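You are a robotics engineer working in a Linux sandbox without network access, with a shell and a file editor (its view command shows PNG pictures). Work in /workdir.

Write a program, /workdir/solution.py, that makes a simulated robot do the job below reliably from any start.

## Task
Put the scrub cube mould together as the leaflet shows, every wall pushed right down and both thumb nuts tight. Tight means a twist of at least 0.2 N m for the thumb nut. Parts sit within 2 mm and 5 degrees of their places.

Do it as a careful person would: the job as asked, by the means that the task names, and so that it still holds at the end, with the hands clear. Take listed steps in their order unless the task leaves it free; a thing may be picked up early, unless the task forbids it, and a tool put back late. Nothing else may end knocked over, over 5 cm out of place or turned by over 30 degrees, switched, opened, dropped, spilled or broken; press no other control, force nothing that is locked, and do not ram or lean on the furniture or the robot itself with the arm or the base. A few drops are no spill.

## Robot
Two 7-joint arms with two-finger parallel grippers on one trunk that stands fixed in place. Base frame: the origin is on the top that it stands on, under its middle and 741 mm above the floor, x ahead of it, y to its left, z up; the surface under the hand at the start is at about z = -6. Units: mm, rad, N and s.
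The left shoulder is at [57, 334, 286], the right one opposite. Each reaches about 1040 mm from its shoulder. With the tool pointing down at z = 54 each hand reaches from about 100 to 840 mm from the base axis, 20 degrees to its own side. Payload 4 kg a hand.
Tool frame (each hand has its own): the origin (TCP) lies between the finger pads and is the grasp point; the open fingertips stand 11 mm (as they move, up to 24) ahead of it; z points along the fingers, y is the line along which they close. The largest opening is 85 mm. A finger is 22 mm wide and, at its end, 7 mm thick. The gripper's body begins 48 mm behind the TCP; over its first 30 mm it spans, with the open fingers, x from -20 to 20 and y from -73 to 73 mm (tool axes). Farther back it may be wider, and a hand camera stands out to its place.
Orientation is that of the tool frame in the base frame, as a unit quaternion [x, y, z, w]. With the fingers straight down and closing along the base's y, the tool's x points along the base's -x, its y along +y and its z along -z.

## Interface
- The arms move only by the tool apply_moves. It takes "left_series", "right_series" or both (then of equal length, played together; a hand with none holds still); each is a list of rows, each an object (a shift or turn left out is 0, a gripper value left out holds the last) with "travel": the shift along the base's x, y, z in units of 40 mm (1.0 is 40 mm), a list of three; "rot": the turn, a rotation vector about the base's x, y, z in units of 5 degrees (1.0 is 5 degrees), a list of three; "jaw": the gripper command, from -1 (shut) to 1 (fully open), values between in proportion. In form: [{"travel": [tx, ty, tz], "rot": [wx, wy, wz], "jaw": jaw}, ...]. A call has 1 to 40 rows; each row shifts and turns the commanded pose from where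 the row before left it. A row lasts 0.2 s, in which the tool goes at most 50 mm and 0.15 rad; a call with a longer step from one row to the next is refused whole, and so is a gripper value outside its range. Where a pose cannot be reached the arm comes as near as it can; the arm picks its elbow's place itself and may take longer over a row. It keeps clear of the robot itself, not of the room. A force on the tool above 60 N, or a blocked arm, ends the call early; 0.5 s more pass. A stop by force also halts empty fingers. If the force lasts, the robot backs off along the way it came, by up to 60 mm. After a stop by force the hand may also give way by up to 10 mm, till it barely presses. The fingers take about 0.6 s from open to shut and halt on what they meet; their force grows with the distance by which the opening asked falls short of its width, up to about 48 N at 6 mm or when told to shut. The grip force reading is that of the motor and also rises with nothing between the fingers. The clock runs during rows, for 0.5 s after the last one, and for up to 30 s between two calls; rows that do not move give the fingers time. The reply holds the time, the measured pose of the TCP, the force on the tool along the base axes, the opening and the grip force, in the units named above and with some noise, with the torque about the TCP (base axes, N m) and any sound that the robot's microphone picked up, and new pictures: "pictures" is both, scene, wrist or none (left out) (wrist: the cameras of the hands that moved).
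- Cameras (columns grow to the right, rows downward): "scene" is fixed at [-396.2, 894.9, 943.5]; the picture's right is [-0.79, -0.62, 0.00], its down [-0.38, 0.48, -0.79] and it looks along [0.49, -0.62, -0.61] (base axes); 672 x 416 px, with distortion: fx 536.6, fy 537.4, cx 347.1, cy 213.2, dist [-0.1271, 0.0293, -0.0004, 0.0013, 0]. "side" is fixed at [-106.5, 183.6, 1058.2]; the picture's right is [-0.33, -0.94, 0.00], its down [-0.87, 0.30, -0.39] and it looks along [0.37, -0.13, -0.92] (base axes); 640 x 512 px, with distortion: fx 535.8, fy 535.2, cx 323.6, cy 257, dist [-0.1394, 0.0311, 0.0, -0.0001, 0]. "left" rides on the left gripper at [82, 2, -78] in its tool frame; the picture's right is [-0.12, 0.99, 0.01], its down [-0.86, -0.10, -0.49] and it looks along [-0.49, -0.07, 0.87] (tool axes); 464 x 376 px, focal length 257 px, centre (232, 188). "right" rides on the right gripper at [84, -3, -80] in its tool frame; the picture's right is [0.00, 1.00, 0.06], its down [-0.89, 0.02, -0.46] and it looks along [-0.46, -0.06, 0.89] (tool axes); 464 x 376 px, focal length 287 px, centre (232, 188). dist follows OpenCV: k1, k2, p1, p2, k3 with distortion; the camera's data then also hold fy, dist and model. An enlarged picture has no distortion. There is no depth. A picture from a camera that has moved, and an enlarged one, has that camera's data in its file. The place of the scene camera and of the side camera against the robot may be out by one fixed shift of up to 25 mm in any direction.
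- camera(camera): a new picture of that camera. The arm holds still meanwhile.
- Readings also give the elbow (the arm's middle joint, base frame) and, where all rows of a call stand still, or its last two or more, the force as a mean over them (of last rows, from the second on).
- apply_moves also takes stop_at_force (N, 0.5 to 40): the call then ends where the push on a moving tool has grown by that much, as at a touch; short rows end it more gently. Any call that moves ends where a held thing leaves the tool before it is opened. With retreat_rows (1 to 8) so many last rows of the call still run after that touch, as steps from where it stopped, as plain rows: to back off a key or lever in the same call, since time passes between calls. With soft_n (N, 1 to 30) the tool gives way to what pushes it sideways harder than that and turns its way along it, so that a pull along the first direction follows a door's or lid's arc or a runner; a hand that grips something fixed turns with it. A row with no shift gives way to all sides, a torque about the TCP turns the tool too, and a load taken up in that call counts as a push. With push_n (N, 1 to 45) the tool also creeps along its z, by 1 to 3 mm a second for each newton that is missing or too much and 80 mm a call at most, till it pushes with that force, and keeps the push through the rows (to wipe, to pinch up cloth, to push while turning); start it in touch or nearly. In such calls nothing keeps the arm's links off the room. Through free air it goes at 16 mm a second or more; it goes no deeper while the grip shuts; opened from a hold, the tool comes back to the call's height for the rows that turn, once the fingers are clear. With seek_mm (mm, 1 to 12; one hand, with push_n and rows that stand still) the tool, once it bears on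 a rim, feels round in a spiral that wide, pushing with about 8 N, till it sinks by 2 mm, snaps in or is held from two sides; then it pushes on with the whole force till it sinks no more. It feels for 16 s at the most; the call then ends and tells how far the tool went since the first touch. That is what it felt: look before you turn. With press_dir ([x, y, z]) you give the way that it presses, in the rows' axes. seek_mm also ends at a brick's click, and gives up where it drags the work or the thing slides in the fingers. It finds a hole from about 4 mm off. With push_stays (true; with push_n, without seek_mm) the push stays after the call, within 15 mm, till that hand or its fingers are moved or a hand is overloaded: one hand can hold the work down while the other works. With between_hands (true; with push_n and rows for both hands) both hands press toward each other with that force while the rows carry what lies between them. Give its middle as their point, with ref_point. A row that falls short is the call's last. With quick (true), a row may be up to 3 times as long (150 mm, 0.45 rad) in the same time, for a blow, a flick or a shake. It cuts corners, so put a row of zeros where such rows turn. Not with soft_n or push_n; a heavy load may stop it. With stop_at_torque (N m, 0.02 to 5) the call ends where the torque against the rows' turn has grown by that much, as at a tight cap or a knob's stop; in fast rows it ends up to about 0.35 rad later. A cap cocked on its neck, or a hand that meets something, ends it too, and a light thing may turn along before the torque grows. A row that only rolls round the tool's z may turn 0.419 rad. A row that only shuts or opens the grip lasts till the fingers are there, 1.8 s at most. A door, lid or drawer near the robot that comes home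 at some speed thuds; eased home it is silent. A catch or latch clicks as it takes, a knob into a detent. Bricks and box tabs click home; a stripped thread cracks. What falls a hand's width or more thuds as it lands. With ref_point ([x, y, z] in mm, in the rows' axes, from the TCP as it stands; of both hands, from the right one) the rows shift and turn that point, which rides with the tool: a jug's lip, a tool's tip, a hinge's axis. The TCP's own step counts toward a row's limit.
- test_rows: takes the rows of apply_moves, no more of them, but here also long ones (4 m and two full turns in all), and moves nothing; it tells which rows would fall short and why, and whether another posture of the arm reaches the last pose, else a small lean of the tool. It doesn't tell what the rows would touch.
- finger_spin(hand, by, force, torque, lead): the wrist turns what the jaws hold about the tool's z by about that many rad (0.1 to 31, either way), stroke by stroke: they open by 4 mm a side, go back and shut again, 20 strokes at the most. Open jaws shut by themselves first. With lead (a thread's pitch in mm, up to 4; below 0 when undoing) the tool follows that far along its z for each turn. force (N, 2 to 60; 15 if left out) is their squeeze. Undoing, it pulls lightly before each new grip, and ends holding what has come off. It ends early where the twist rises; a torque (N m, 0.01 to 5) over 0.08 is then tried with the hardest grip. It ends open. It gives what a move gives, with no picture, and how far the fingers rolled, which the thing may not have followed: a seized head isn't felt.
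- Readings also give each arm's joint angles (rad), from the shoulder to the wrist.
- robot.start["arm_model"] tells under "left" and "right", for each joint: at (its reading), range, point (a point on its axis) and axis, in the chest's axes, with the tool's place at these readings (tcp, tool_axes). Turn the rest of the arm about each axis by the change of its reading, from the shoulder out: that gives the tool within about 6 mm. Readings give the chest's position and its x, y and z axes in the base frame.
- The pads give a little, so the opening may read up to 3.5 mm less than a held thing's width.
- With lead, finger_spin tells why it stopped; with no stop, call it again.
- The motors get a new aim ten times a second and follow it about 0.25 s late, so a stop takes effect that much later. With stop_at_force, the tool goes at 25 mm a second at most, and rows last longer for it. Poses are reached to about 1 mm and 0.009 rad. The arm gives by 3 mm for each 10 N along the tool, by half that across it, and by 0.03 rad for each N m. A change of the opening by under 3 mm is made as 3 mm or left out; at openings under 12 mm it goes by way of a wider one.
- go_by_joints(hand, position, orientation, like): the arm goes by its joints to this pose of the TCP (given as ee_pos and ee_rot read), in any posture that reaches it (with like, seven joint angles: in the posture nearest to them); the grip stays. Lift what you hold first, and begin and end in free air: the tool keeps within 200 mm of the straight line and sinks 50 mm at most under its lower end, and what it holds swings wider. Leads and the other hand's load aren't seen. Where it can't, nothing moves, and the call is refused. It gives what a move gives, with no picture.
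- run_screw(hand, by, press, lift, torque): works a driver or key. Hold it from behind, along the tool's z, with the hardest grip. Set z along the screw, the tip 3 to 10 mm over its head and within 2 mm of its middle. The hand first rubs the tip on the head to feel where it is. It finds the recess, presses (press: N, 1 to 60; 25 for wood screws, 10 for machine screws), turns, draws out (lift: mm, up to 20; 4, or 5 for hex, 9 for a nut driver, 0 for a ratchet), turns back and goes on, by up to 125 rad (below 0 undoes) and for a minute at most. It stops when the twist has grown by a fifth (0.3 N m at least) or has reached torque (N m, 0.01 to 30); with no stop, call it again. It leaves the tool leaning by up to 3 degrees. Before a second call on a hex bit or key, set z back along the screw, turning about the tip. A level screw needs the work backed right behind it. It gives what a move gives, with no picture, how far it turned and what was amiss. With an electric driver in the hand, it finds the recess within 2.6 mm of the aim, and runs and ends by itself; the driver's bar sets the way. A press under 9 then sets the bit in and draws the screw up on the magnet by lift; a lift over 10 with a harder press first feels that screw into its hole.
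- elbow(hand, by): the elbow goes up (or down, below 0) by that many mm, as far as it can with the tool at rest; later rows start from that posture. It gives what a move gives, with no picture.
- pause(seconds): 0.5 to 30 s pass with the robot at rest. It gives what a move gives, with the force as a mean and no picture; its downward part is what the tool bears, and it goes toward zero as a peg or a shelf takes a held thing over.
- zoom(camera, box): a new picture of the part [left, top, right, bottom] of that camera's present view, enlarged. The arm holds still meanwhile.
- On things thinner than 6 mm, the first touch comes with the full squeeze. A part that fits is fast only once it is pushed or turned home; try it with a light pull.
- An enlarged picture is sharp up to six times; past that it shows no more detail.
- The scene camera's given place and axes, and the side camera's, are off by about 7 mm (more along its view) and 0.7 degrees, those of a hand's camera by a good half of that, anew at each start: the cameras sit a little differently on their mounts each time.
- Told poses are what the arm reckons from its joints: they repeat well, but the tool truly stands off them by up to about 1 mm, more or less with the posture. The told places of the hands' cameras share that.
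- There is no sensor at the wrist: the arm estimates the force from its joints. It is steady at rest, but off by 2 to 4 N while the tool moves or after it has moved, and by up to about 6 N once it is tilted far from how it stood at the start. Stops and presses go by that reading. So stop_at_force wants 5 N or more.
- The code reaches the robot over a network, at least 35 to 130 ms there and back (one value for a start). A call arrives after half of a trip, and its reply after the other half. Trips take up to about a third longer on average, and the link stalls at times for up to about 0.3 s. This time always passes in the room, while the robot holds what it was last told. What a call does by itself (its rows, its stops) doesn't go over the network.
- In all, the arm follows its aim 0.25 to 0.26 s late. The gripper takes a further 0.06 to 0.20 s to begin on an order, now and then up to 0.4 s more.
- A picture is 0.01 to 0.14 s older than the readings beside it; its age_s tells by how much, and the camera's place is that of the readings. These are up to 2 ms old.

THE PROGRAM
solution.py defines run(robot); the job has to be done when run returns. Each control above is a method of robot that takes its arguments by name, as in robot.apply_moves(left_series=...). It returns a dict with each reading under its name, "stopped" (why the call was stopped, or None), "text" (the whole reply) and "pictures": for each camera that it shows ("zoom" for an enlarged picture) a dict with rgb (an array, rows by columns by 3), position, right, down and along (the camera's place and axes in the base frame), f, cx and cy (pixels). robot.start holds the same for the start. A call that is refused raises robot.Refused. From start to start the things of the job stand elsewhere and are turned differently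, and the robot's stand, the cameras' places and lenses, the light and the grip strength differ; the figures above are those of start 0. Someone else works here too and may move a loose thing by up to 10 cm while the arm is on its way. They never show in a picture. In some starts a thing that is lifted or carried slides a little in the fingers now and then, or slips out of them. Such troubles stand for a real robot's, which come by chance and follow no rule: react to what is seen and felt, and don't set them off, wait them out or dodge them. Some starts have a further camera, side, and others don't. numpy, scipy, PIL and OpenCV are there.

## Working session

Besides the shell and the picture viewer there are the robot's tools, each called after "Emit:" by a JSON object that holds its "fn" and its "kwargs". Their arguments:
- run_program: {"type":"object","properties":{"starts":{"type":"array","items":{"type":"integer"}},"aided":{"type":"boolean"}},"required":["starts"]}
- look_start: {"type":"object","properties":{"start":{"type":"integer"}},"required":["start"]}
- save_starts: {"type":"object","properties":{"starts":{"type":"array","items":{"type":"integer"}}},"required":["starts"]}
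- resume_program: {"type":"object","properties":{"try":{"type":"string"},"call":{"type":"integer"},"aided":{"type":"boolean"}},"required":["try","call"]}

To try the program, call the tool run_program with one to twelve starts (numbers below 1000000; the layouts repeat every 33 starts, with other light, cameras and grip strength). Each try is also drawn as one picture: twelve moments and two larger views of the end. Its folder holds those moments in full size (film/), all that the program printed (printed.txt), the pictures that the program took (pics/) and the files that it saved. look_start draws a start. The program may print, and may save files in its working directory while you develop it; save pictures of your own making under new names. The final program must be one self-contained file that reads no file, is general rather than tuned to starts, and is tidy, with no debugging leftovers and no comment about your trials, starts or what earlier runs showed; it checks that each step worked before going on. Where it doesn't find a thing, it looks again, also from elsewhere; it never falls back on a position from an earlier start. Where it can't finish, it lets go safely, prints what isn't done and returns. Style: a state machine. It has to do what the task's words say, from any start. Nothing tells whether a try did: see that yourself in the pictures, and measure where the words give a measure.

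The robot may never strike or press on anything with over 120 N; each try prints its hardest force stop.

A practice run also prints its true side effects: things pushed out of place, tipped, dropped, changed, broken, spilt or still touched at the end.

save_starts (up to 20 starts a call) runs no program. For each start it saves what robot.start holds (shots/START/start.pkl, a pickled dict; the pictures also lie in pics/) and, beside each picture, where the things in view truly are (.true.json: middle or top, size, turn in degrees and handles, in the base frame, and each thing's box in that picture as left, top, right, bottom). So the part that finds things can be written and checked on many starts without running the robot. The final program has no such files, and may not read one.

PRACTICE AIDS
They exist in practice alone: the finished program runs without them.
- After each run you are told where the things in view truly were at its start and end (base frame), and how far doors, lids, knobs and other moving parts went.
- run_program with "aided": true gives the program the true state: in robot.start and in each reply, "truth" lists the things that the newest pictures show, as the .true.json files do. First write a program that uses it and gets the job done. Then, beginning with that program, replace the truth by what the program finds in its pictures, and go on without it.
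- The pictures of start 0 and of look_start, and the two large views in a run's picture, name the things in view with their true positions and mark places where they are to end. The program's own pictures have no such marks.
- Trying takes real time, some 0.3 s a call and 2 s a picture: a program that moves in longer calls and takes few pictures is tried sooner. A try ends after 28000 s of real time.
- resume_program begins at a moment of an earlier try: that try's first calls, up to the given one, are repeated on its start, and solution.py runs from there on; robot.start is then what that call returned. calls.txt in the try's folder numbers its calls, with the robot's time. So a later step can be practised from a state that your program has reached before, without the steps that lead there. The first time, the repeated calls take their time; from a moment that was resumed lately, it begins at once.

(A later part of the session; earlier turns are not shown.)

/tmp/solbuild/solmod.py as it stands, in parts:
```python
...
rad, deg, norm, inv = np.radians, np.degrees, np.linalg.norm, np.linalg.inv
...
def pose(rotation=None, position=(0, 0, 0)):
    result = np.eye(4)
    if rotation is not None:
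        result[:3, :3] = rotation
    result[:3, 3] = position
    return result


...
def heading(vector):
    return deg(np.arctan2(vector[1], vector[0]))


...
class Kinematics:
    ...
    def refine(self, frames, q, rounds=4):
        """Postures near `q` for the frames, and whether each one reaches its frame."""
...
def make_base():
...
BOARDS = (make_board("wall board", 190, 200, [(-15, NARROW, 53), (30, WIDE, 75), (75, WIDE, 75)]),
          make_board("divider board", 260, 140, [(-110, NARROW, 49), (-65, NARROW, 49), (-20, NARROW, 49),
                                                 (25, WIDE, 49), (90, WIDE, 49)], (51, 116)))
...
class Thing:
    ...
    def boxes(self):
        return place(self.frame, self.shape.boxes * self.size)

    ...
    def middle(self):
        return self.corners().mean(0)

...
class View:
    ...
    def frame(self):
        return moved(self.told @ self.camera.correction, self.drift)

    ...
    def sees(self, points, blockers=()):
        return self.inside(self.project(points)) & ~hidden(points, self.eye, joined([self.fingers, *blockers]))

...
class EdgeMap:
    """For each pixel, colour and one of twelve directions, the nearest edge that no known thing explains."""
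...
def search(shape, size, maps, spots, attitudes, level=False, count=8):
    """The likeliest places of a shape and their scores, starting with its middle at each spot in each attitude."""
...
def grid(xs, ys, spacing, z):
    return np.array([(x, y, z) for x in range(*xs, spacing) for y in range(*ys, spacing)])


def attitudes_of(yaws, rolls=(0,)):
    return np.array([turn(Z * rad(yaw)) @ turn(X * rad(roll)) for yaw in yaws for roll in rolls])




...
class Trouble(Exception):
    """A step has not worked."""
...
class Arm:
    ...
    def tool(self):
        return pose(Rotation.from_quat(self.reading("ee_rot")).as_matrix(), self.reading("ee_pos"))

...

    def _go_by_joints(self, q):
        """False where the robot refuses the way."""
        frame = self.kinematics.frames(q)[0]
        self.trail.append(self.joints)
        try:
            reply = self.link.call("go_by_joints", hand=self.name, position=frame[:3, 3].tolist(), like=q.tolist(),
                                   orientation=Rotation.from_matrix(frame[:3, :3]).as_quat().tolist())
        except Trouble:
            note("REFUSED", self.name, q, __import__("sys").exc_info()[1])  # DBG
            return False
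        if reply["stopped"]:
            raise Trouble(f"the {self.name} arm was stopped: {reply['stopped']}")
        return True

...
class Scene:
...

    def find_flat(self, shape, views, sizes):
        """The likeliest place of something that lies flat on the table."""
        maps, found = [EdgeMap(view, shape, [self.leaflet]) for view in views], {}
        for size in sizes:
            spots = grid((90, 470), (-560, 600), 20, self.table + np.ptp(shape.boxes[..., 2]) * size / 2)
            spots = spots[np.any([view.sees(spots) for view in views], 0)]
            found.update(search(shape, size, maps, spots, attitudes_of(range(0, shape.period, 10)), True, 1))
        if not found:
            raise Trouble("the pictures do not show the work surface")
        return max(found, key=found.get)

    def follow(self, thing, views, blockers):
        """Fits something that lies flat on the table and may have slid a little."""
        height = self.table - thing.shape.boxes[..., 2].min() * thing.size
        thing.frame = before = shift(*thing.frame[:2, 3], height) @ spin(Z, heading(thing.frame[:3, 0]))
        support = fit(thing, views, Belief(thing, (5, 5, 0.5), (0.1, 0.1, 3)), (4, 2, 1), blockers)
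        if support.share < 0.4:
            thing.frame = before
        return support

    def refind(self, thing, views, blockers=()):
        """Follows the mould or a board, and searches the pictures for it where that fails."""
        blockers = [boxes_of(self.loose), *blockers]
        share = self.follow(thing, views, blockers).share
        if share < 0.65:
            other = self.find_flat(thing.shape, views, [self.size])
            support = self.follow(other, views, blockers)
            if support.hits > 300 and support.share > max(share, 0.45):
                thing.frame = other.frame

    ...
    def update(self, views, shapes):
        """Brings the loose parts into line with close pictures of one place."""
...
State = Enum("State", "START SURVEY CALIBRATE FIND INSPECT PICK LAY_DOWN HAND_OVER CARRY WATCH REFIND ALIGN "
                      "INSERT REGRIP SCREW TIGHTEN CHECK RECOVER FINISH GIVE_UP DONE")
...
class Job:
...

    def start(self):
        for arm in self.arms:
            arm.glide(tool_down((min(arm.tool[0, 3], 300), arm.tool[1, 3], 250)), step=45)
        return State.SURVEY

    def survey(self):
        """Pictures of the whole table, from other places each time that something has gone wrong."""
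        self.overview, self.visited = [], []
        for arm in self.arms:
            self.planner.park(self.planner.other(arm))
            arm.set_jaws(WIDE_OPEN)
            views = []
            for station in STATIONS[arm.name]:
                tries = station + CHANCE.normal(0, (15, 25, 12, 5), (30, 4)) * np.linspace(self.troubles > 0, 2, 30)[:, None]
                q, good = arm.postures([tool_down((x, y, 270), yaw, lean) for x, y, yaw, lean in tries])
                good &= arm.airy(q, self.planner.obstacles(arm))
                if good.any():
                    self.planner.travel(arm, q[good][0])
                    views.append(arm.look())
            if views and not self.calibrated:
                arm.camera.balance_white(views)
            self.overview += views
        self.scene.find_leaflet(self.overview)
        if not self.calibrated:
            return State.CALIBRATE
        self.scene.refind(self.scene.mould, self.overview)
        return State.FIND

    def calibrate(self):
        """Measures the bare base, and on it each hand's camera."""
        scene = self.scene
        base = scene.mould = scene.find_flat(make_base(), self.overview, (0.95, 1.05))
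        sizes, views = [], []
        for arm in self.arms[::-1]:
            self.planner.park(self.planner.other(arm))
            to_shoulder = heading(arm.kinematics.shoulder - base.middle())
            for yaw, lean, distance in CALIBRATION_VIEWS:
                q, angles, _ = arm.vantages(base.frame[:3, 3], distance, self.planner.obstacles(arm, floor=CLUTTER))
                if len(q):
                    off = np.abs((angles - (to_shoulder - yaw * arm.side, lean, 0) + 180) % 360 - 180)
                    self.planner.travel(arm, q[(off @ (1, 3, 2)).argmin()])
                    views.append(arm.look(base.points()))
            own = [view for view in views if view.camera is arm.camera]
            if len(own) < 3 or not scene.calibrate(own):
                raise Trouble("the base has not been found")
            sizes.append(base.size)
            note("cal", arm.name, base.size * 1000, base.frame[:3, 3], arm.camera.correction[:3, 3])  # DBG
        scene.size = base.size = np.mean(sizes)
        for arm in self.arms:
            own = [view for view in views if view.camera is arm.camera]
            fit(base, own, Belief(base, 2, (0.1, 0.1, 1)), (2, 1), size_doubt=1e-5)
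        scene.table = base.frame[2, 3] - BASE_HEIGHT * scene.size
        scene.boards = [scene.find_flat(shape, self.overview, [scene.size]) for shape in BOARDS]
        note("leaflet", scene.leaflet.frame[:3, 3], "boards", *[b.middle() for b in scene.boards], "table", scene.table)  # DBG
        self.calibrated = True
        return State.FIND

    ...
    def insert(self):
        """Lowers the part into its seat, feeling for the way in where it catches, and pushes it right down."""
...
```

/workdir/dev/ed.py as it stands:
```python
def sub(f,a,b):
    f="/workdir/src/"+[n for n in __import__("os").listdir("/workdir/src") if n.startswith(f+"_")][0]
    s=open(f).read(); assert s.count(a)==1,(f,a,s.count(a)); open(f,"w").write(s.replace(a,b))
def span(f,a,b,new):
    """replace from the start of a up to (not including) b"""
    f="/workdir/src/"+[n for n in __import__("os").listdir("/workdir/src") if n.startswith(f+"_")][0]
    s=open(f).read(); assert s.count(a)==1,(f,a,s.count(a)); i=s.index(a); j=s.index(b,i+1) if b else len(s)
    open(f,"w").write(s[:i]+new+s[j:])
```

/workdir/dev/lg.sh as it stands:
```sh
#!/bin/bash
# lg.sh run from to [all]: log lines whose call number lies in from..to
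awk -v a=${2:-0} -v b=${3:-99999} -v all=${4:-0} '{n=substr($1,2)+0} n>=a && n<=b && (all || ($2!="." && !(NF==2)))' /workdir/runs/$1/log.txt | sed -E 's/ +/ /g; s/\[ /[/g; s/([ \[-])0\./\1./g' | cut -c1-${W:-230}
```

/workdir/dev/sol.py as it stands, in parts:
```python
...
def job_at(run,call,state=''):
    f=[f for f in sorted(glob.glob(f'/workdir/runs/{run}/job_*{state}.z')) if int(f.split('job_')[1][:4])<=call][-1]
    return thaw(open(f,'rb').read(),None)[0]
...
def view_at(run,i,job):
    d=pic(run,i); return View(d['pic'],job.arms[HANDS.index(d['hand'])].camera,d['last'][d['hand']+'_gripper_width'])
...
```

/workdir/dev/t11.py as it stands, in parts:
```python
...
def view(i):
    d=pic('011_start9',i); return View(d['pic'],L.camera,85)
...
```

```bash
cd /workdir && python - <<'E'
import sys; sys.path.insert(0,'dev')
from sol import *
for c in (60,81,294,323,575,645):
    j=job_at('021_start13',c); print(c,j.scene.table,[(b.middle().round(),round(heading(b.frame[:3,0]))) for b in j.scene.boards])
for r in glob.glob('runs/021_*')+glob.glob('runs/018_*'):
    r=r[5:]
    print(r,*[[(b.middle().round()[:2].tolist(),round(heading(b.frame[:3,0]))) for b in job_at(r,c).scene.boards] for c in (int(sorted(glob.glob(f'runs/{r}/job_*FIND.z'))[0].split('job_')[1][:4]),130,9999)])
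E
grep -n leaflet runs/021_start13/log.txt; cat src/e_search.py
```

```text
60 -4.0 []
81 -7.587300103987086 [(array([274., 437.,   1.]), -2), (array([ 251., -221.,   11.]), -89)]
294 -7.587300103987086 [(array([274., 439.,   1.]), -2), (array([281., 409.,  12.]), 178)]
323 -7.587300103987086 [(array([274., 439.,   1.]), -2), (array([281., 409.,  12.]), 178)]
575 -7.587300103987086 [(array([275., 437.,   0.]), -2), (array([282., 409.,  12.]), 178)]
645 -7.587300103987086 [(array([275., 438.,   0.]), -2), (array([282., 409.,  12.]), 178)]
021_start14 [([279.0, 364.0], -4), ([291.0, -256.0], -85)] [([280.0, 363.0], -4), ([291.0, -255.0], -85)] [([279.0, 364.0], -4), ([291.0, -255.0], -85)]
021_start25 [([268.0, 320.0], 21), ([293.0, -344.0], -76)] [([268.0, 319.0], 21), ([293.0, -343.0], -76)] [([268.0, 319.0], 21), ([293.0, -343.0], -76)]
021_start9 [([268.0, 326.0], 5), ([289.0, -323.0], -84)] [([269.0, 326.0], 4), ([288.0, -324.0], -84)] [([269.0, 324.0], 5), ([289.0, -324.0], -84)]
021_start26 [([261.0, 214.0], -4), ([186.0, -423.0], -92)] [([262.0, 214.0], -4), ([185.0, -422.0], -92)] [([262.0, 214.0], -4), ([185.0, -422.0], -92)]
021_start1 [([228.0, -215.0], 103), ([266.0, -242.0], -77)] [([287.0, 405.0], -5), ([263.0, -244.0], -79)] [([286.0, 406.0], -5), ([295.0, 375.0], 175)]
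021_start13 [([221.0, -232.0], 91), ([251.0, -221.0], -89)] [([274.0, 437.0], -2), ([251.0, -221.0], -89)] [([275.0, 438.0], -2), ([282.0, 409.0], 178)]
021_start3 [([320.0, 173.0], 8), ([195.0, -445.0], -93)] [([320.0, 173.0], 8), ([193.0, -444.0], -92)] [([318.0, 172.0], 9), ([193.0, -443.0], -92)]
021_start0 [([342.0, 429.0], -3), ([217.0, -221.0], -97)] [([341.0, 429.0], -3), ([216.0, -221.0], -97)] [([347.0, 426.0], -3), ([216.0, -221.0], -97)]
018_start3 [([320.0, 173.0], 8), ([195.0, -446.0], -93)] [([320.0, 173.0], 8), ([194.0, -444.0], -92)] [([320.0, 173.0], 8), ([194.0, -444.0], -92)]
018_start2 [([206.0, -308.0], 95), ([223.0, -196.0], -85)] [([262.0, 489.0], 14), ([223.0, -195.0], -85)] [([261.0, 491.0], 15), ([223.0, -196.0], -85)]
018_start5 [([246.0, 239.0], 13), ([233.0, -402.0], -78)] [([247.0, 238.0], 12), ([234.0, -402.0], -78)] [([246.0, 239.0], 12), ([234.0, -402.0], -78)]
018_start1 [([229.0, -215.0], 103), ([266.0, -242.0], -77)] [([287.0, 404.0], -5), ([266.0, -242.0], -77)] [([287.0, 404.0], -5), ([266.0, -242.0], -77)]
32:[62|18] leaflet [448. -52.  -4.] boards [ 220.92 -232.05    1.84] [ 250.6  -220.7    11.72] table -7.59
from d_vision import *  # DEV


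# ------------------------------------------------------------------ search

BEARINGS = np.array([turn(Z * 2.4 * k) @ (np.sqrt(1 - z * z), 0, z) for k, z in enumerate(np.linspace(-1, 1, 240))])


class Sketch:
    """Some of a shape's edge points, about its middle, and the bearings from which each one shows."""

    def __init__(self, shape, size, count):
        thing = Thing(shape, pose(), size)
        self.frame = thing.frame = pose(None, -thing.middle())
        edges = np.float32(shape.edges)
        edges[:, 0] = thing.at(edges[:, 0])
        self.edges = edges[np.random.default_rng(0).permutation(len(edges))[:count]]
        self.shows = np.array([~hidden(self.edges[:, 0], 300 * bearing, thing.boxes()) for bearing in BEARINGS])


class EdgeMap:
    """For each pixel, colour and one of twelve directions, the nearest edge that no known thing explains."""

    def __init__(self, view, shape, known):
        self.view, self.open = view, ~view.covered(known)
        if shape.colour == DARK:
            self.open &= cv2.dilate(view.glow[..., PURPLE:].max(2), np.ones((5, 5))) < VIVID
        self.area = cv2.medianBlur(np.uint8(self.open & (view.glow[..., shape.colour] > VIVID)), 3) > 0
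        self.colours = np.unique(shape.edges[:, 4, 2]).astype(int)
        self.nearest = np.full((len(self.colours), 12) + self.open.shape + (2,), -9999, np.int16)
        for table, colour in zip(self.nearest, self.colours):
            glow = cv2.GaussianBlur(view.glow[..., colour], (0, 0), 0.6)
            dx, dy = (cv2.Sobel(glow, cv2.CV_32F, *order) for order in ((1, 0), (0, 1)))
            edges = (cv2.Canny(np.int16(dx * 8), np.int16(dy * 8), 110, 240, L2gradient=True) > 0) & self.open
            direction = np.arctan2(dx, -dy) * 6 / np.pi
            for k in range(12):
                chosen = edges & (np.abs((direction - k + 6) % 12 - 6) < 0.85)
                if chosen.any():
                    _, labels = cv2.distanceTransformWithLabels(np.uint8(~chosen), cv2.DIST_L2, 5,
                                                                labelType=cv2.DIST_LABEL_PIXEL)
                    table[k] = np.argwhere(chosen)[labels - 1, ::-1]

    def compare(self, sketch, frames, slack):
        """For a shape's edge points at many frames: how far they count, agree and miss (mm), and along what."""
        edges, local = sketch.edges, np.float32(inv(self.view.frame) @ frames)
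        eyes = -np.einsum("nij,ni->nj", local[:, :3, :3], local[:, :3, 3])
        sense = senses(edges, eyes, np.float32(frames[:, 2, :3]))[0] * sketch.shows[(eyes @ BEARINGS.T).argmax(1)]
        x, y, z = np.moveaxis(local[:, :3, :3] @ edges[:, 0].T + local[:, :3, 3:], 1, 0)
        tx, ty, tz = np.moveaxis(local[:, :3, :3] @ edges[:, 1].T, 1, 0) * sense
        z = np.maximum(z, 1)
        x, y = x / z, y / z
        tx, ty = tx - x * tz, ty - y * tz
        u, v = self.view.f * x + float(self.view.centre[0]), self.view.f * y + float(self.view.centre[1])
        row, column = (np.clip(w + 0.5, 0, limit - 1).astype(int) for w, limit in zip((v, u), self.open.shape))
        direction = (np.arctan2(ty, tx) * (6 / np.pi) + 12.5).astype(int) % 12
        nearest = self.nearest[np.searchsorted(self.colours, edges[:, 4, 2]), direction, row, column]
        du, dv = ((w - nearest[..., k]) * z / self.view.f for k, w in enumerate((u, v)))
        length = np.hypot(tx, ty) + 1e-6
        nx, ny = ty / length, -tx / length
        agreement = np.maximum(1 - np.hypot(du, dv) / slack, 0)
        return length * self.open[row, column], agreement, du * nx + dv * ny, (nx, ny, -nx * x - ny * y)


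def rate(sketch, frames, maps, slack):
    """The evidence that the pictures give for a shape at each frame."""
    scores = np.zeros(len(frames))
    for edge_map in maps:
        near = np.nonzero(edge_map.view.inside(edge_map.view.project(frames[:, :3, 3]), -120))[0]
        for part in np.array_split(near, len(near) // 1000 + 1):
            counts, agreement = edge_map.compare(sketch, frames[part], slack)[:2]
            scores[part] += (counts * (agreement - 0.3)).mean(1)
    return scores


def draw_in(sketch, frames, maps, slack, stiffness):
    """One step that takes each frame toward the edges within `slack` mm."""
    normal, pull = np.diag(stiffness), 0
    levers = sketch.edges[:, 0] @ frames[:, :3, :3].transpose(0, 2, 1)
    for edge_map in maps:
        counts, agreement, misses, slope = edge_map.compare(sketch, frames, slack)
        slope = np.stack(slope, 2) @ edge_map.view.frame[:3, :3].T
        rows = np.concatenate([slope, np.cross(levers, slope)], 2)
        trusted = (rows * (counts * agreement)[..., None]).transpose(0, 2, 1)
        normal, pull = normal + trusted @ rows, pull + trusted @ misses[..., None]
    step = -np.linalg.solve(normal, pull)[..., 0]
    frames[:, :3, :3], frames[:, :3, 3] = turn(step[:, 3:]) @ frames[:, :3, :3], frames[:, :3, 3] + step[:, :3]


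def search(shape, size, maps, spots, attitudes, level=False, count=8):
    """The likeliest places of a shape and their scores, starting with its middle at each spot in each attitude."""
    if not len(spots):
        return {}
    few, many = Sketch(shape, size, 100), Sketch(shape, size, 260)
    widest = min(14, 0.5 * norm(few.edges[:, 0], axis=1).max())
    finest = 7.0 if level else max(1.0, 2 * min(m.view.eye[2] / m.view.f for m in maps))
    frames = np.tile(np.eye(4), (len(spots), len(attitudes), 1, 1))
    frames[..., :3, :3], frames[..., :3, 3] = attitudes, spots[:, None]
    scores = rate(few, frames.reshape(-1, 4, 4), maps, widest).reshape(frames.shape[:2])
    scores[scores < np.sort(scores, 1)[:, -4:].min(1, keepdims=True)] = -np.inf
    frames = frames.reshape(-1, 4, 4)[np.argsort(-scores.ravel())[:400]]
    stiffness = (1, 1, 1, 1e9, 1e9, 100) if level else (1, 1, 2, 200, 200, 100)
    for slacks in np.geomspace(widest, finest, 10).reshape(2, -1).tolist():
        for slack in slacks:
            draw_in(many, frames, maps, slack, stiffness)
        scores = rate(many, frames, maps, slack)
        order = np.argsort(-scores)[:150]
        frames, scores = frames[order], scores[order]
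    found = {}
    for frame, score in zip(frames, scores):
        thing = Thing(shape, frame @ many.frame, size)
        if len(found) < count and not any(thing.lies_like(other) for other in found):
            found[thing] = score
    return found


def spots_in(maps, heights, spacing):
    """Places over the work surface near which the pictures that have them in view show the colour looked for."""
    spots = []
    for z in heights:
        places = np.concatenate([m.view.on_level(np.argwhere(m.area)[::3, ::-1], z) for m in maps])
        places = places[(np.abs(places[:, :2] - (300, 0)) < (290, 720)).all(1)]
        cells = np.unique(np.round(places[:, :2] / spacing) @ (1, 1j)) * spacing
        spots.append(np.c_[cells.real, cells.imag, np.full(len(cells), z)])
    spots = np.concatenate(spots)
    denials = showings = 0
    for m in maps:
        cells, reach = m.view.cells(spots), 1.5 * spacing / m.view.grain(spots)
        denials += cv2.distanceTransform(np.uint8(m.open & ~m.area), cv2.DIST_L2, 3)[cells] > reach
        showings += cv2.distanceTransform(np.uint8(~m.area), cv2.DIST_L2, 3)[cells] < reach
    return spots[denials <= (showings >= 2)]


def grid(xs, ys, spacing, z):
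    return np.array([(x, y, z) for x in range(*xs, spacing) for y in range(*ys, spacing)])


def attitudes_of(yaws, rolls=(0,)):
    return np.array([turn(Z * rad(yaw)) @ turn(X * rad(roll)) for yaw in yaws for roll in rolls])
```

```bash
cd /workdir && cat src/d_vision.py
```

```text
from c_shapes import *  # DEV


# ---------------------------------------------------------------- pictures

VIVID = 14      # the glow from which a pixel counts as having a colour


def told_frame(picture):
    axes = Rotation.from_matrix(np.c_[picture["right"], picture["down"], picture["along"]])
    return pose(axes.as_matrix(), picture["position"])


def sample(image, pixels):
    """The image's values at an array of pixel places."""
    grid = np.float32(pixels.reshape((-1,) + pixels.shape[-2:]))
    values = cv2.remap(image, grid, None, cv2.INTER_CUBIC, borderMode=cv2.BORDER_REPLICATE)
    return values.reshape(pixels.shape[:-1] + image.shape[2:])


class Camera:
    """A hand's camera: where it is told to sit, and what calibration adds to that."""

    def __init__(self, picture, tool):
        self.mount = inv(tool) @ told_frame(picture)
        self.correction = np.eye(4)
        self.balance = np.ones(3, np.float32)
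        self.f, self.centre = picture["f"], np.array([picture["cx"], picture["cy"]])
        self.extent = np.array(picture["rgb"].shape[1::-1])

    def balance_white(self, views):
        """Takes the bright half of the pictures, which is mostly table, as neutral."""
        pixels = np.concatenate([view.image[:220].reshape(-1, 3) for view in views])
        level = pixels.mean(1)
        tint = np.median(pixels[level >= np.median(level)] / level[level >= np.median(level), None], 0)
        self.balance = (1 / tint).astype(np.float32)

    def pixels(self, tool, points):
        local = apply(inv(tool @ self.mount @ self.correction), points)
        return self.f * local[:, :2] / np.maximum(local[:, 2:], 1) + self.centre

    def window(self, tool, points):
        """The box to enlarge so that it holds the points; None where that is most of the view."""
        pixels = np.clip(self.pixels(tool, points), 0, self.extent)
        share = max(((np.ptp(pixels, axis=0) + 30) / self.extent).max(), 0.27)
        if share > 0.85:
            return None
        half = share * self.extent / 2
        middle = np.clip((pixels.min(0) + pixels.max(0)) / 2, half, self.extent - half)
        return [int(v) for v in np.r_[middle - half, middle + half]]


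class View:
    """One picture of a hand's camera."""

    def __init__(self, picture, camera, opening):
        self.camera, self.told = camera, told_frame(picture)
        self.f, self.centre = picture["f"], np.array([picture["cx"], picture["cy"]]) - 0.5
        self.image = cv2.GaussianBlur(np.asarray(picture["rgb"], np.float32), (0, 0), 0.7)
        self.fingers = place(self.told @ inv(camera.mount), finger_boxes(opening))
        self.fingers[:, 4] += (1.5, 0, 1.5)
        self.drift = np.zeros(3)    # during a fit, how far the arm seems to stand off its told place

    @property
    def frame(self):
        return moved(self.told @ self.camera.correction, self.drift)

    @property
    def eye(self):
        return self.frame[:3, 3]

    def project(self, points):
        local = apply(inv(self.frame), points)
        return self.f * local[..., :2] / np.maximum(local[..., 2:], 1) + self.centre

    def cells(self, points):
        """The rows and columns of the pixels nearest to the points."""
        pixels = np.clip(self.project(points) + 0.5, 0, self.camera.extent - 1).astype(int)
        return pixels[..., 1], pixels[..., 0]

    def grain(self, points):
        """Millimetres to a pixel at the points."""
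        return np.maximum(apply(inv(self.frame), points)[..., 2], 20) / self.f

    def rays(self, pixels):
        flat = (pixels - self.centre) / self.f
        return np.concatenate([flat, np.ones_like(flat[..., :1])], -1) @ self.frame[:3, :3].T

    def on_level(self, pixels, z):
        rays = self.rays(pixels)
        return self.eye + rays * (z - self.eye[2]) / np.minimum(rays[..., 2:], -1e-3)

    def slope(self, points, normals):
        """Pixels that the points go along picture normals, for each mm along the base's axes."""
        local = apply(inv(self.frame), points)
        depth = np.maximum(local[..., 2:], 1)
        along = -(normals * local[..., :2]).sum(-1, keepdims=True) / depth
        return self.f / depth * np.concatenate([normals, along], -1) @ self.frame[:3, :3].T

    def inside(self, pixels, rim=4):
        return ((pixels > rim) & (pixels < self.camera.extent - 1 - rim)).all(-1)

    def sees(self, points, blockers=()):
        return self.inside(self.project(points)) & ~hidden(points, self.eye, joined([self.fingers, *blockers]))

    @cached_property
    def glow(self):
        """For each pixel, how light, dark, purple and yellow it is."""
        red, green, blue = np.moveaxis(self.image * self.camera.balance, 2, 0)
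        level = 100 * np.log(red + green + blue + 120)
        level -= np.percentile(level[:220], 70)
        chroma = np.maximum([(red + blue) / 2 - green, (red + green) / 2 - blue], 0)
        return np.dstack([level + VIVID, -level - VIVID, *chroma]).astype(np.float32)

    def covered(self, things):
        """The pixels that the fingers and the things take up."""
        cover = np.zeros(self.image.shape[:2], np.uint8)
        for corners in self.project(corners_of(self.fingers)):
            cv2.fillConvexPoly(cover, cv2.convexHull(np.int32(corners)), 1)
        for thing in things:
            for face in thing.shape.faces:
                cv2.fillPoly(cover, [np.int32(np.round(self.project(thing.at(face))))], 1)
        cover[[0, -1]] = cover[:, [0, -1]] = 1
        return cv2.dilate(cover, np.ones((5, 5))) > 0


# ------------------------------------------------------------ edge fitting

BLUR = 0.3      # pixels by which a picture may swell or shrink a thing's outline
DRIFT = 0.3     # mm by which an arm may stand off its told place


def senses(edges, eyes, ups):
    """For eyes and upward directions in a shape's frame: +1 or -1 by the side of each edge that glows more, else 0."""
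    first, second = (eyes @ edges[:, k].T > (edges[:, k] * edges[:, 0]).sum(1) for k in (2, 3))
    lit = ups @ (edges[:, 2] - edges[:, 3]).T
    crease = first & second & (np.abs(lit) > 0.5) & (edges[:, 4, 2] != DARK)
    return np.float32(first) - second + crease * np.sign(lit), first != second


class Match:
    """Edge points of a thing, and where a picture shows them within `reach` mm."""

    def __init__(self, thing, view, reach, blockers=()):
        self.thing, self.view = thing, view
        self.span = float(np.clip(reach / view.grain(thing.middle()), 2.5, 30))
        edges, pixels, normals, outline = self._visible(blockers)
        offsets, falls = self._search(pixels, normals, edges[:, 4, 2].astype(int)) if len(edges) else np.zeros((2, 0))
        found = falls > 3
        self.tried = len(edges)
        self.model, self.outline = edges[found, 0], outline[found]
        self.pixels = (pixels + normals * offsets[:, None])[found]
        self.normals, self.weights = normals[found], np.minimum(falls[found] / VIVID, 1)

    def _visible(self, blockers):
        """The edge points in sight that no other edge crowds, with normals along which the glow falls."""
        thing, view, axes = self.thing, self.view, self.thing.frame[:3, :3]
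        sense, outline = senses(thing.shape.edges, apply(inv(thing.frame), view.eye) / thing.size, axes[2])
        index = np.nonzero(sense)[0]
        index = index[view.sees(thing.points()[index], [thing.boxes(), *blockers])]
        edges, points = thing.shape.edges[index], thing.points()[index]
        pixels = view.project(points)
        tangents = unit(view.project(points + 0.1 * edges[:, 1] @ axes.T) - pixels) * sense[index, None]
        normals = tangents[:, ::-1] * (-1, 1)
        across = np.abs(normals @ pixels.T - (normals * pixels).sum(1, keepdims=True))
        along = np.abs(tangents @ pixels.T - (tangents * pixels).sum(1, keepdims=True))
        i, j = np.nonzero((across < 3) & (along < 1.4 / view.grain(points)[:, None]))
        crowding = ((norm(np.cross(edges[j, 0] - edges[i, 0], edges[i, 1]), axis=1) > 1.2)
                    & (np.abs((normals[i] * normals[j]).sum(1)) > 0.8))
        clear = ~np.isin(np.arange(len(index)), i[crowding])
        return edges[clear], pixels[clear], normals[clear], outline[index][clear]

    def _search(self, pixels, normals, colours):
        """The best change of colour across each edge point: its offset in pixels, and how far the glow falls there."""
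        steps, rows = np.arange(-np.ceil(self.span) - 1.5, np.ceil(self.span) + 2, 0.5), np.arange(len(pixels))
        beside = np.multiply.outer((-1, 0, 1), normals[:, None, ::-1] * (1, -1))
        lines = pixels[:, None] + normals[:, None] * steps[:, None] + beside
        change = norm(np.gradient(sample(self.view.image, lines).mean(0), axis=1), axis=2)
        glow = sample(self.view.glow, lines).mean(0)[rows, :, colours]
        peak = (change >= np.roll(change, 1, 1)) & (change > np.roll(change, -1, 1)) & (np.abs(steps) <= self.span)
        fall = peak * (np.roll(glow, 3, 1) - np.roll(glow, -3, 1))
        best = (np.minimum(fall, 20) * np.exp(-(steps / self.span) ** 2)).argmax(1)
        before, top, after = (change[rows, (best + k) % len(steps)] for k in (-1, 0, 1))
        between = 0.25 * (before - after) / np.minimum(before - 2 * top + after, -1e-6)
        return steps[best] + np.clip(between, -0.5, 0.5), fall[rows, best]

    def misses(self):
        return ((self.view.project(self.thing.at(self.model)) - self.pixels) * self.normals).sum(1)

    def hits(self):
        return int((np.abs(self.misses()) < max(0.8, 0.3 / self.view.grain(self.thing.middle()))).sum())


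class Support:
    """How many edge points were in sight, how many of them are borne out, and by how many pictures."""

    def __init__(self, matches):
        self.tried, self.hits = sum(match.tried for match in matches), sum(match.hits() for match in matches)
        self.share, self.merit = self.hits / (self.tried + 8), self.hits - 0.55 * self.tried
        self.witnesses = sum(match.hits() > 0.1 * len(match.thing.shape.edges) for match in matches)


class Belief:
    """Where a thing is taken to be, and how surely: in mm and degrees along the axes of `about`."""

    def __init__(self, thing, mm, degrees, about=None):
        self.about = pose(None, thing.middle()) if about is None else about
        self.local = inv(thing.frame) @ self.about
        self.weights = 1 / np.r_[np.broadcast_to(mm, 3), rad(np.broadcast_to(degrees, 3))] ** 2


def solve(thing, matches, belief, size_doubt=None):
    """Moves a thing to fit its matches. Given a doubt of its size, this also calibrates size and camera."""
    views = list(dict.fromkeys(match.view for match in matches))
    camera, size = views[0].camera, thing.size
    doubts = np.r_[6, 6, 8, rad([1, 1, 1]), size_doubt] if size_doubt else np.full(7, 1e-8)
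    weights = np.r_[belief.weights, 1 / doubts ** 2, np.full(3 * len(views), DRIFT ** -2 if len(views) > 1 else 1e12)]
    for loosen in (8, 4, 2, 1, 1) if size_doubt else (2, 1, 1):
        anchor = thing.frame @ belief.local
        offsets = [inv(belief.about) @ anchor, camera.correction if size_doubt else pose()]
        state = np.concatenate([np.r_[offset[:3, 3], turn_of(offset[:3, :3])] for offset in offsets]
                               + [[thing.size - size]] + [view.drift for view in views])
        normal, pull = np.diag(weights), weights * state
        for match in matches:
            points, misses = thing.at(match.model), match.misses()
            slope = match.view.slope(points, match.normals)
            rows = np.zeros((len(points), len(weights)))
            for column, frame, sign in ((0, anchor, 1), (6, match.view.frame, -1)):
                moment = np.cross(points - frame[:3, 3], slope)
                rows[:, column:column + 6] = sign * np.c_[slope @ frame[:3, :3], moment @ frame[:3, :3]]
            rows[:, 12] = (slope * (match.model @ thing.frame[:3, :3].T)).sum(1)
            rows[:, 13 + 3 * views.index(match.view):][:, :3] = -slope
            trust = match.weights / (1 + (misses / (0.2 * match.span * loosen)) ** 2) / 0.7 ** 2
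            swell = trust * match.outline / np.sqrt(trust @ match.outline + BLUR ** -2)
            normal += rows.T @ (rows * trust[:, None]) - np.outer(swell @ rows, swell @ rows)
            pull += rows.T @ (trust * misses) - (swell @ rows) * (swell @ misses)
        step = -np.linalg.solve(normal, pull)
        thing.frame = anchor @ pose(turn(step[3:6]), step[:3]) @ inv(belief.local)
        if size_doubt:
            camera.correction = camera.correction @ pose(turn(step[9:12]), step[6:9])
            thing.size += step[12]
        for view, change in zip(views, step[13:].reshape(-1, 3)):
            view.drift += change


def fit(thing, views, belief, reaches, blockers=(), size_doubt=None):
    """Settles a thing on the pictures' edges, searching ever closer. Returns how well they bear it out.

    A large thing that fits well also sets the pictures right against each other.
    """
    for reach in reaches:
        matches = [Match(thing, view, reach, blockers) for view in views]
        solve(thing, matches, belief, size_doubt)
    result = Support(matches)
    for view in views:
        if result.share > 0.6 and result.hits > 500:
            view.told = moved(view.told, view.drift)
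        view.drift[:] = 0
    return result
```

```bash
cd /workdir && python - <<'E'
import sys; sys.path.insert(0,'dev')
from ed import *
span('g','    def find_flat(','    def follow(','''    def find_flat(self, shape, views, sizes):
        """The likeliest place of something that lies flat on the table beside the boards, and its score."""
        known = [self.leaflet] + [board for board in self.boards if board.shape is not shape]
        maps, found = [EdgeMap(view, shape, known) for view in views], {}
        for size in sizes:
            spots = grid((90, 470), (-560, 600), 20, self.table + np.ptp(shape.boxes[..., 2]) * size / 2)
            spots = spots[np.any([view.sees(spots) for view in views], 0)]
            found.update(search(shape, size, maps, spots, attitudes_of(range(0, shape.period, 10)), True, 1))
        if not found:
            raise Trouble("the pictures do not show the work surface")
        return max(found.items(), key=lambda item: item[1])

    def find_boards(self, views):
        """One board looks much like a piece of the other, so they are looked for in both orders."""
        pairs = {}
        for shapes in (BOARDS, BOARDS[::-1]):
            self.boards, total = [], 0
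            for shape in shapes:
                board, score = self.find_flat(shape, views, [self.size])
                self.boards, total = self.boards + [board], total + score
            pairs[total] = self.boards
        self.boards = pairs[max(pairs)]

''')
sub('g','other = self.find_flat(thing.shape, views, [self.size])','other = self.find_flat(thing.shape, views, [self.size])[0]')
sub('i','scene.find_flat(make_base(), self.overview, (0.95, 1.05))','scene.find_flat(make_base(), self.overview, (0.95, 1.05))[0]')
sub('i','scene.boards = [scene.find_flat(shape, self.overview, [scene.size]) for shape in BOARDS]','scene.find_boards(self.overview)')
span('i','    def start(self):','    def survey(','''    def start(self):
        for arm in self.arms:
            arm.creep(np.minimum(arm.tool[:3, 3], (300, np.inf, 250)))
        return State.SURVEY

''')
sub('f','''    def _go_by_joints(self, q):''','''    def creep(self, place_):
        """Takes the hand straight to a place in short legs by the joints, so that the elbow does not swing."""
        kinematics, start = self.kinematics, self.tool
        for point in np.linspace(start[:3, 3], place_, int(norm(place_ - start[:3, 3]) / 50 + 1.9))[1:]:
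            q = kinematics.refine(pose(start[:3, :3], point), self.joints, rounds=15)[0][0]
            self._go_by_joints(np.clip(q, kinematics.low + 0.1, kinematics.high - 0.1))

    def _go_by_joints(self, q):''')
E
cat > dev/t31.py <<'E'
import sys; sys.path.insert(0,'dev')
from sol import *
from multiprocessing import Pool
def one(r):
    j=job_at(r,130); S=j.scene; good=[(b.middle().round()[:2].tolist(),round(heading(b.frame[:3,0]))) for b in S.boards]
    ids=[int(os.path.basename(f)[1:4]) for f in sorted(glob.glob(f'runs/{r}/r*_survey.pkl'))][:8]
    S.find_boards([view_at(r,i,j) for i in ids])
    out=[r,good,[(b.middle().round()[:2].tolist(),round(heading(b.frame[:3,0]))) for b in S.boards]]
    ids=[int(os.path.basename(f)[1:4]) for f in sorted(glob.glob(f'runs/{r}/r*_inspect.pkl'))]
    boards=S.boards; S.boards=[]; keep=S.loose
    for k in range(0,min(len(ids),15),3):
        V=[view_at(r,i,j) for i in ids[k:k+3]]; S.loose=[] ; o=[]
        for shape in BOARDS:
            t=S.find_flat(shape,V,[S.size])[0]; s=S.follow(t,V,[]); b=[b for b in boards if b.shape is shape][0]
            if s.hits>250: o.append(f"{'OK' if norm(b.middle()-t.middle())<15 else 'xx'} {s.share:.2f}")
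        out.append('/'.join(o))
    return out
for o in Pool(4).map(one,[r[5:] for r in sorted(glob.glob('runs/021_*')+glob.glob('runs/018_*'))]): print(*o,sep=' | ')
E
time python dev/t31.py
```

```text
018_start1 | [([287.0, 404.0], -5), ([266.0, -242.0], -77)] | [([266.0, -242.0], -77), ([286.0, 405.0], -5)] | OK 0.55/xx 0.28 | xx 0.23/OK 0.57 | xx 0.27/OK 0.55 | OK 0.60/xx 0.22 | xx 0.22/OK 0.52
018_start2 | [([262.0, 489.0], 14), ([223.0, -195.0], -85)] | [([223.0, -196.0], -85), ([262.0, 488.0], 14)] | OK 0.60 | xx 0.25/OK 0.59 | xx 0.33/OK 0.60 |  | 
018_start3 | [([320.0, 173.0], 8), ([194.0, -444.0], -92)] | [([195.0, -446.0], -93), ([320.0, 173.0], 8)] | OK 0.59/xx 0.15 | xx 0.21/OK 0.45
018_start5 | [([247.0, 238.0], 12), ([234.0, -402.0], -78)] | [([233.0, -402.0], -78), ([246.0, 239.0], 13)] | OK 0.65/xx 0.23 | xx 0.24/OK 0.50 |  | OK 0.97/xx 0.34
021_start0 | [([341.0, 429.0], -3), ([216.0, -221.0], -97)] | [([217.0, -221.0], -97), ([342.0, 429.0], -3)] | OK 0.53/xx 0.27 | OK 0.55/xx 0.24 | OK 0.54/xx 0.24 | xx 0.24/OK 0.62 | xx 0.23/xx 0.31
021_start1 | [([287.0, 405.0], -5), ([263.0, -244.0], -79)] | [([266.0, -242.0], -77), ([286.0, 405.0], -5)] | OK 0.49/xx 0.24 | xx 0.22/OK 0.60 | OK 0.60/xx 0.24 | OK 0.73/xx 0.23 | xx 0.29/OK 0.71
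021_start13 | [([274.0, 437.0], -2), ([251.0, -221.0], -89)] | [([251.0, -221.0], -89), ([275.0, 439.0], -2)] | OK 0.52/xx 0.28 | xx 0.34/OK 0.58 | OK 0.91/xx 0.50 | OK 0.98/xx 0.37 | OK 0.90/xx 0.33
021_start14 | [([280.0, 363.0], -4), ([291.0, -255.0], -85)] | [([291.0, -256.0], -85), ([279.0, 364.0], -4)] | OK 0.65/xx 0.34 | xx 0.18/OK 0.52 | xx 0.30/xx 0.35 | OK 0.61/xx 0.31 | 
021_start25 | [([268.0, 319.0], 21), ([293.0, -343.0], -76)] | [([293.0, -344.0], -76), ([268.0, 320.0], 21)] | OK 0.51/xx 0.17 | xx 0.24/OK 0.50
021_start26 | [([262.0, 214.0], -4), ([185.0, -422.0], -92)] | [([186.0, -423.0], -92), ([261.0, 214.0], -4)] | OK 0.62/xx 0.27 | xx 0.18/OK 0.46 | OK 0.59/xx 0.24
021_start3 | [([320.0, 173.0], 8), ([193.0, -444.0], -92)] | [([195.0, -445.0], -93), ([320.0, 173.0], 8)] | OK 0.56 | xx 0.21/OK 0.45 | xx 0.24/OK 0.50 | 
021_start9 | [([269.0, 326.0], 4), ([288.0, -324.0], -84)] | [([289.0, -323.0], -84), ([268.0, 326.0], 5)] | OK 0.56/xx 0.23 | xx 0.21/OK 0.60 | xx 0.26/OK 0.57 | OK 0.52/xx 0.24 | xx 0.25/xx 0.20
real	2m38.094s
user	5m4.314s
sys	0m4.358s
```

```bash
cd /workdir && for r in 0 14; do n=$(grep -m1 TROUBLE runs/021_start$r/log.txt | sed -E 's/^\[([0-9]+).*/\1/'); echo == $r $n; W=190 dev/lg.sh 021_start$r $((n-14)) $((n+14)) | grep -v -E "take in *$"; done; echo; W=170 dev/lg.sh 021_start25 400 999 | grep -E "twist|stops|TROUBLE|stroke|check" | sed -E 's/\[[0-9]+\|[0-9]+\] //; s/ \[[-. 0-9]+\]$//' | tr '\n' ';' | cut -c1-3000
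```

```text
== 0 526
[520|103] take in thumb [281. 458. 7.] up 1.00 .89/228;
[520|103] grasp thumb nut left 41.26 [280.66 457.95 7.05] grip [-. -. 26.23] [. . -1.] 37.03
[523|104] last look .82 76 [-.07 -.44 2. ] .65
[526|104] TROUBLE the fingers have met something on their way to the thumb nut
[528|104] inspect [280.66 457.95 7.05]
[538|107] take in thumb [307. 429. 11.] up .75 .83/178;
[538|107] grasp thumb nut left 42.83 [306.51 428.68 10.62] grip [-7.73 4.47 26.98] [.56 -.32 -.77] 37.03
== 14 140
[128|36] align .81 .79 .08 off [-.4 -.6 12.2] [-.5 -.1 -.1] slid [.2 -.1 -.1] [.3 -. .1] mould [235.1 43.4 15.7]
[129|36] touch [-.13 -.35 4.89]
[130|36] pushed [.37 -.85 3.89] {}
[140|38] check side wall .89 [3.7 .1 3.9] 2.75 mould [236.6 41.3 15.8] 115.86
[140|38] TROUBLE the side wall does not sit in its place
[141|38] inspect [268.8 59.67 35.3 ]
[150|41] take in side [269. 60. 36.] up 1.00 .87/710;
[150|41] grasp side wall right 1.06 [268.91 59.86 35.55] grip [-. . 52.23] [. . -1.] 19.99

twist .3 True 14;twist .3 True 17;twist .3 True 7;twist .3 False 12;twist .3 False 12;twist .3 False 12;TROUBLE the nut is not tight yet;check thumb nut .9 [-1. -.2 1.4] 1.87 mould [204.7 -11.7 16.1] 7.2;stroke 45 .72;twist .3 False 48;twist .3 False 48;twist .3 False 48;twist .3 False 48;twist .3 False 48;twist .3 False 48;twist .3 True 31;twist .3 False 48;twist .3 False 48;twist .3 False 48;twist .3 False 48;twist .3 False 48;twist .3 False 48;twist .3 False 48;twist .3 False 48;twist .3 True 43;twist .3 True 18;twist .5 True 1;twist .5 True 1;twist .5 True 1;stops 3 (np.float64(0.0), np.float64(0.0));check thumb nut .91 [-1. -.2 -.8] 1.18 mould [203.1 -9.6 16.1] 6.0;check thumb nut .91 [-.6 -. 6.9] .8 mould [205.5 -7.7 15.7] 2.94;stroke 120 6.44;twist .3 False 120;twist .3 False 120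;twist .3 False 120;twist .3 False 120;twist .3 True 22;twist .3 True 7;twist .3 True 10;twist .3 False 12;twist .3 True 5;twist .3 False 12;TROUBLE the nut is not tight yet;check thumb nut .94 [-.4 -.1 .4] 1.24 mould [206.6 -7.9 15.5] 2.64;stroke 120 .14;twist .3 True 11;twist .3 True 2;twist .5 True 8;twist .5 True 3;twist .5 True 2;stops 3 (np.float64(0.0), np.float64(0.0));check thumb nut .93 [-.5 -.2 -. ] 1.44 mould [206.5 -8. 15.5] 2.61;
```

```bash
cd /workdir && W=200 dev/lg.sh 021_start0 521 527 1; W=200 dev/lg.sh 021_start14 112 130 1 | grep -E "align|touch|grasp|last|pushed|stop_at"; echo;  W=130 dev/lg.sh 021_start25 330 700 | grep -E "twist|stops|TROUBLE|stroke|check|grasp" | head -20
```

```text
[523|104] last look .82 76 [-.07 -.44 2. ] .65
[523|104] . apply l 1100.7 {} [283.1, 456.6, 118.7] F [-.8, -.3, 3.2] Tz .05 w 37.1 
[524|104] . apply l 1101.9 {} [281.7, 457.2, 62.8] F [-1.3, -.8, 3.8] Tz .02 w 37.1 
[525|104] . apply l 1103.9 {'stop_at_force': 12} [280.7, 457.3, 37.6] F [-1.4, -.1, 1.8] Tz .05 w 37.1 stopped in row 7 (left hand): the force on the tool changed by as much as was asked; the commande
[526|104] TROUBLE the fingers have met something on their way to the thumb nut
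[526|104] RECOVER
[527|104] . apply l 1107.1 {} [282.1, 456.4, 119.0] F [-3.6, -.5, 1.0] Tz -.19 w 37.1 
[112|32] align .52 .83 4.69 off [.5 -.8 95.2] [. -.2 .1] slid [.2 -.2 4.7] [.1 .2 .1] mould [235.2 43.9 15.7]
[125|35] align .83 .85 .12 off [.3 -.5 95.1] [-.2 -. -.1] slid [-.4 -.4 .6] [.5 -. -.1] mould [235.4 43.8 15.8]
[128|36] align .81 .79 .08 off [-.4 -.6 12.2] [-.5 -.1 -.1] slid [.2 -.1 -.1] [.3 -. .1] mould [235.1 43.4 15.7]
[128|36] . apply l 295.4 {'stop_at_force': 10} [268.3, 59.2, 69.6] F [.3, .1, .1] Tz .09 w 8.1 stopped in row 7 (left hand): the force on the tool changed by as much as was asked; the commanded pose n
[129|36] touch [-.13 -.35 4.89]
[130|36] pushed [.37 -.85 3.89] {}

[348|73] check thumb nut .9 [-.6 -.5 6.4] 1.59 mould [206.5 -11.4 16.5] 8.09
[358|74] stroke 45 5.65
[490|74] twist .3 True 14 [-.1 .7 .5]
[494|74] twist .3 True 17 [-.2 .6 .1]
[540|81] twist .3 True 7 [. -.2 -.2]
[544|81] twist .3 False 12 [-.2 -.3 -.4]
[548|81] twist .3 False 12 [-.2 -.6 .5]
[552|81] twist .3 False 12 [-.3 -.4 .1]
[552|81] TROUBLE the nut is not tight yet
[562|83] check thumb nut .9 [-1. -.2 1.4] 1.87 mould [204.7 -11.7 16.1] 7.2
[569|84] stroke 45 .72
[573|84] twist .3 False 48 [-.3 -.7 -.4]
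[577|84] twist .3 False 48 [-.7 1.1 .6]
[581|84] twist .3 False 48 [-.8 .7 .1]
[585|84] twist .3 False 48 [-.6 .5 -.5]
[589|84] twist .3 False 48 [-.2 -. .1]
[593|84] twist .3 False 48 [-.2 .3 .2]
[597|84] twist .3 True 31 [-.6 .9 .2]
[601|84] twist .3 False 48 [-.7 .7 .2]
[605|84] twist .3 False 48 [-1. .3 .3]
```

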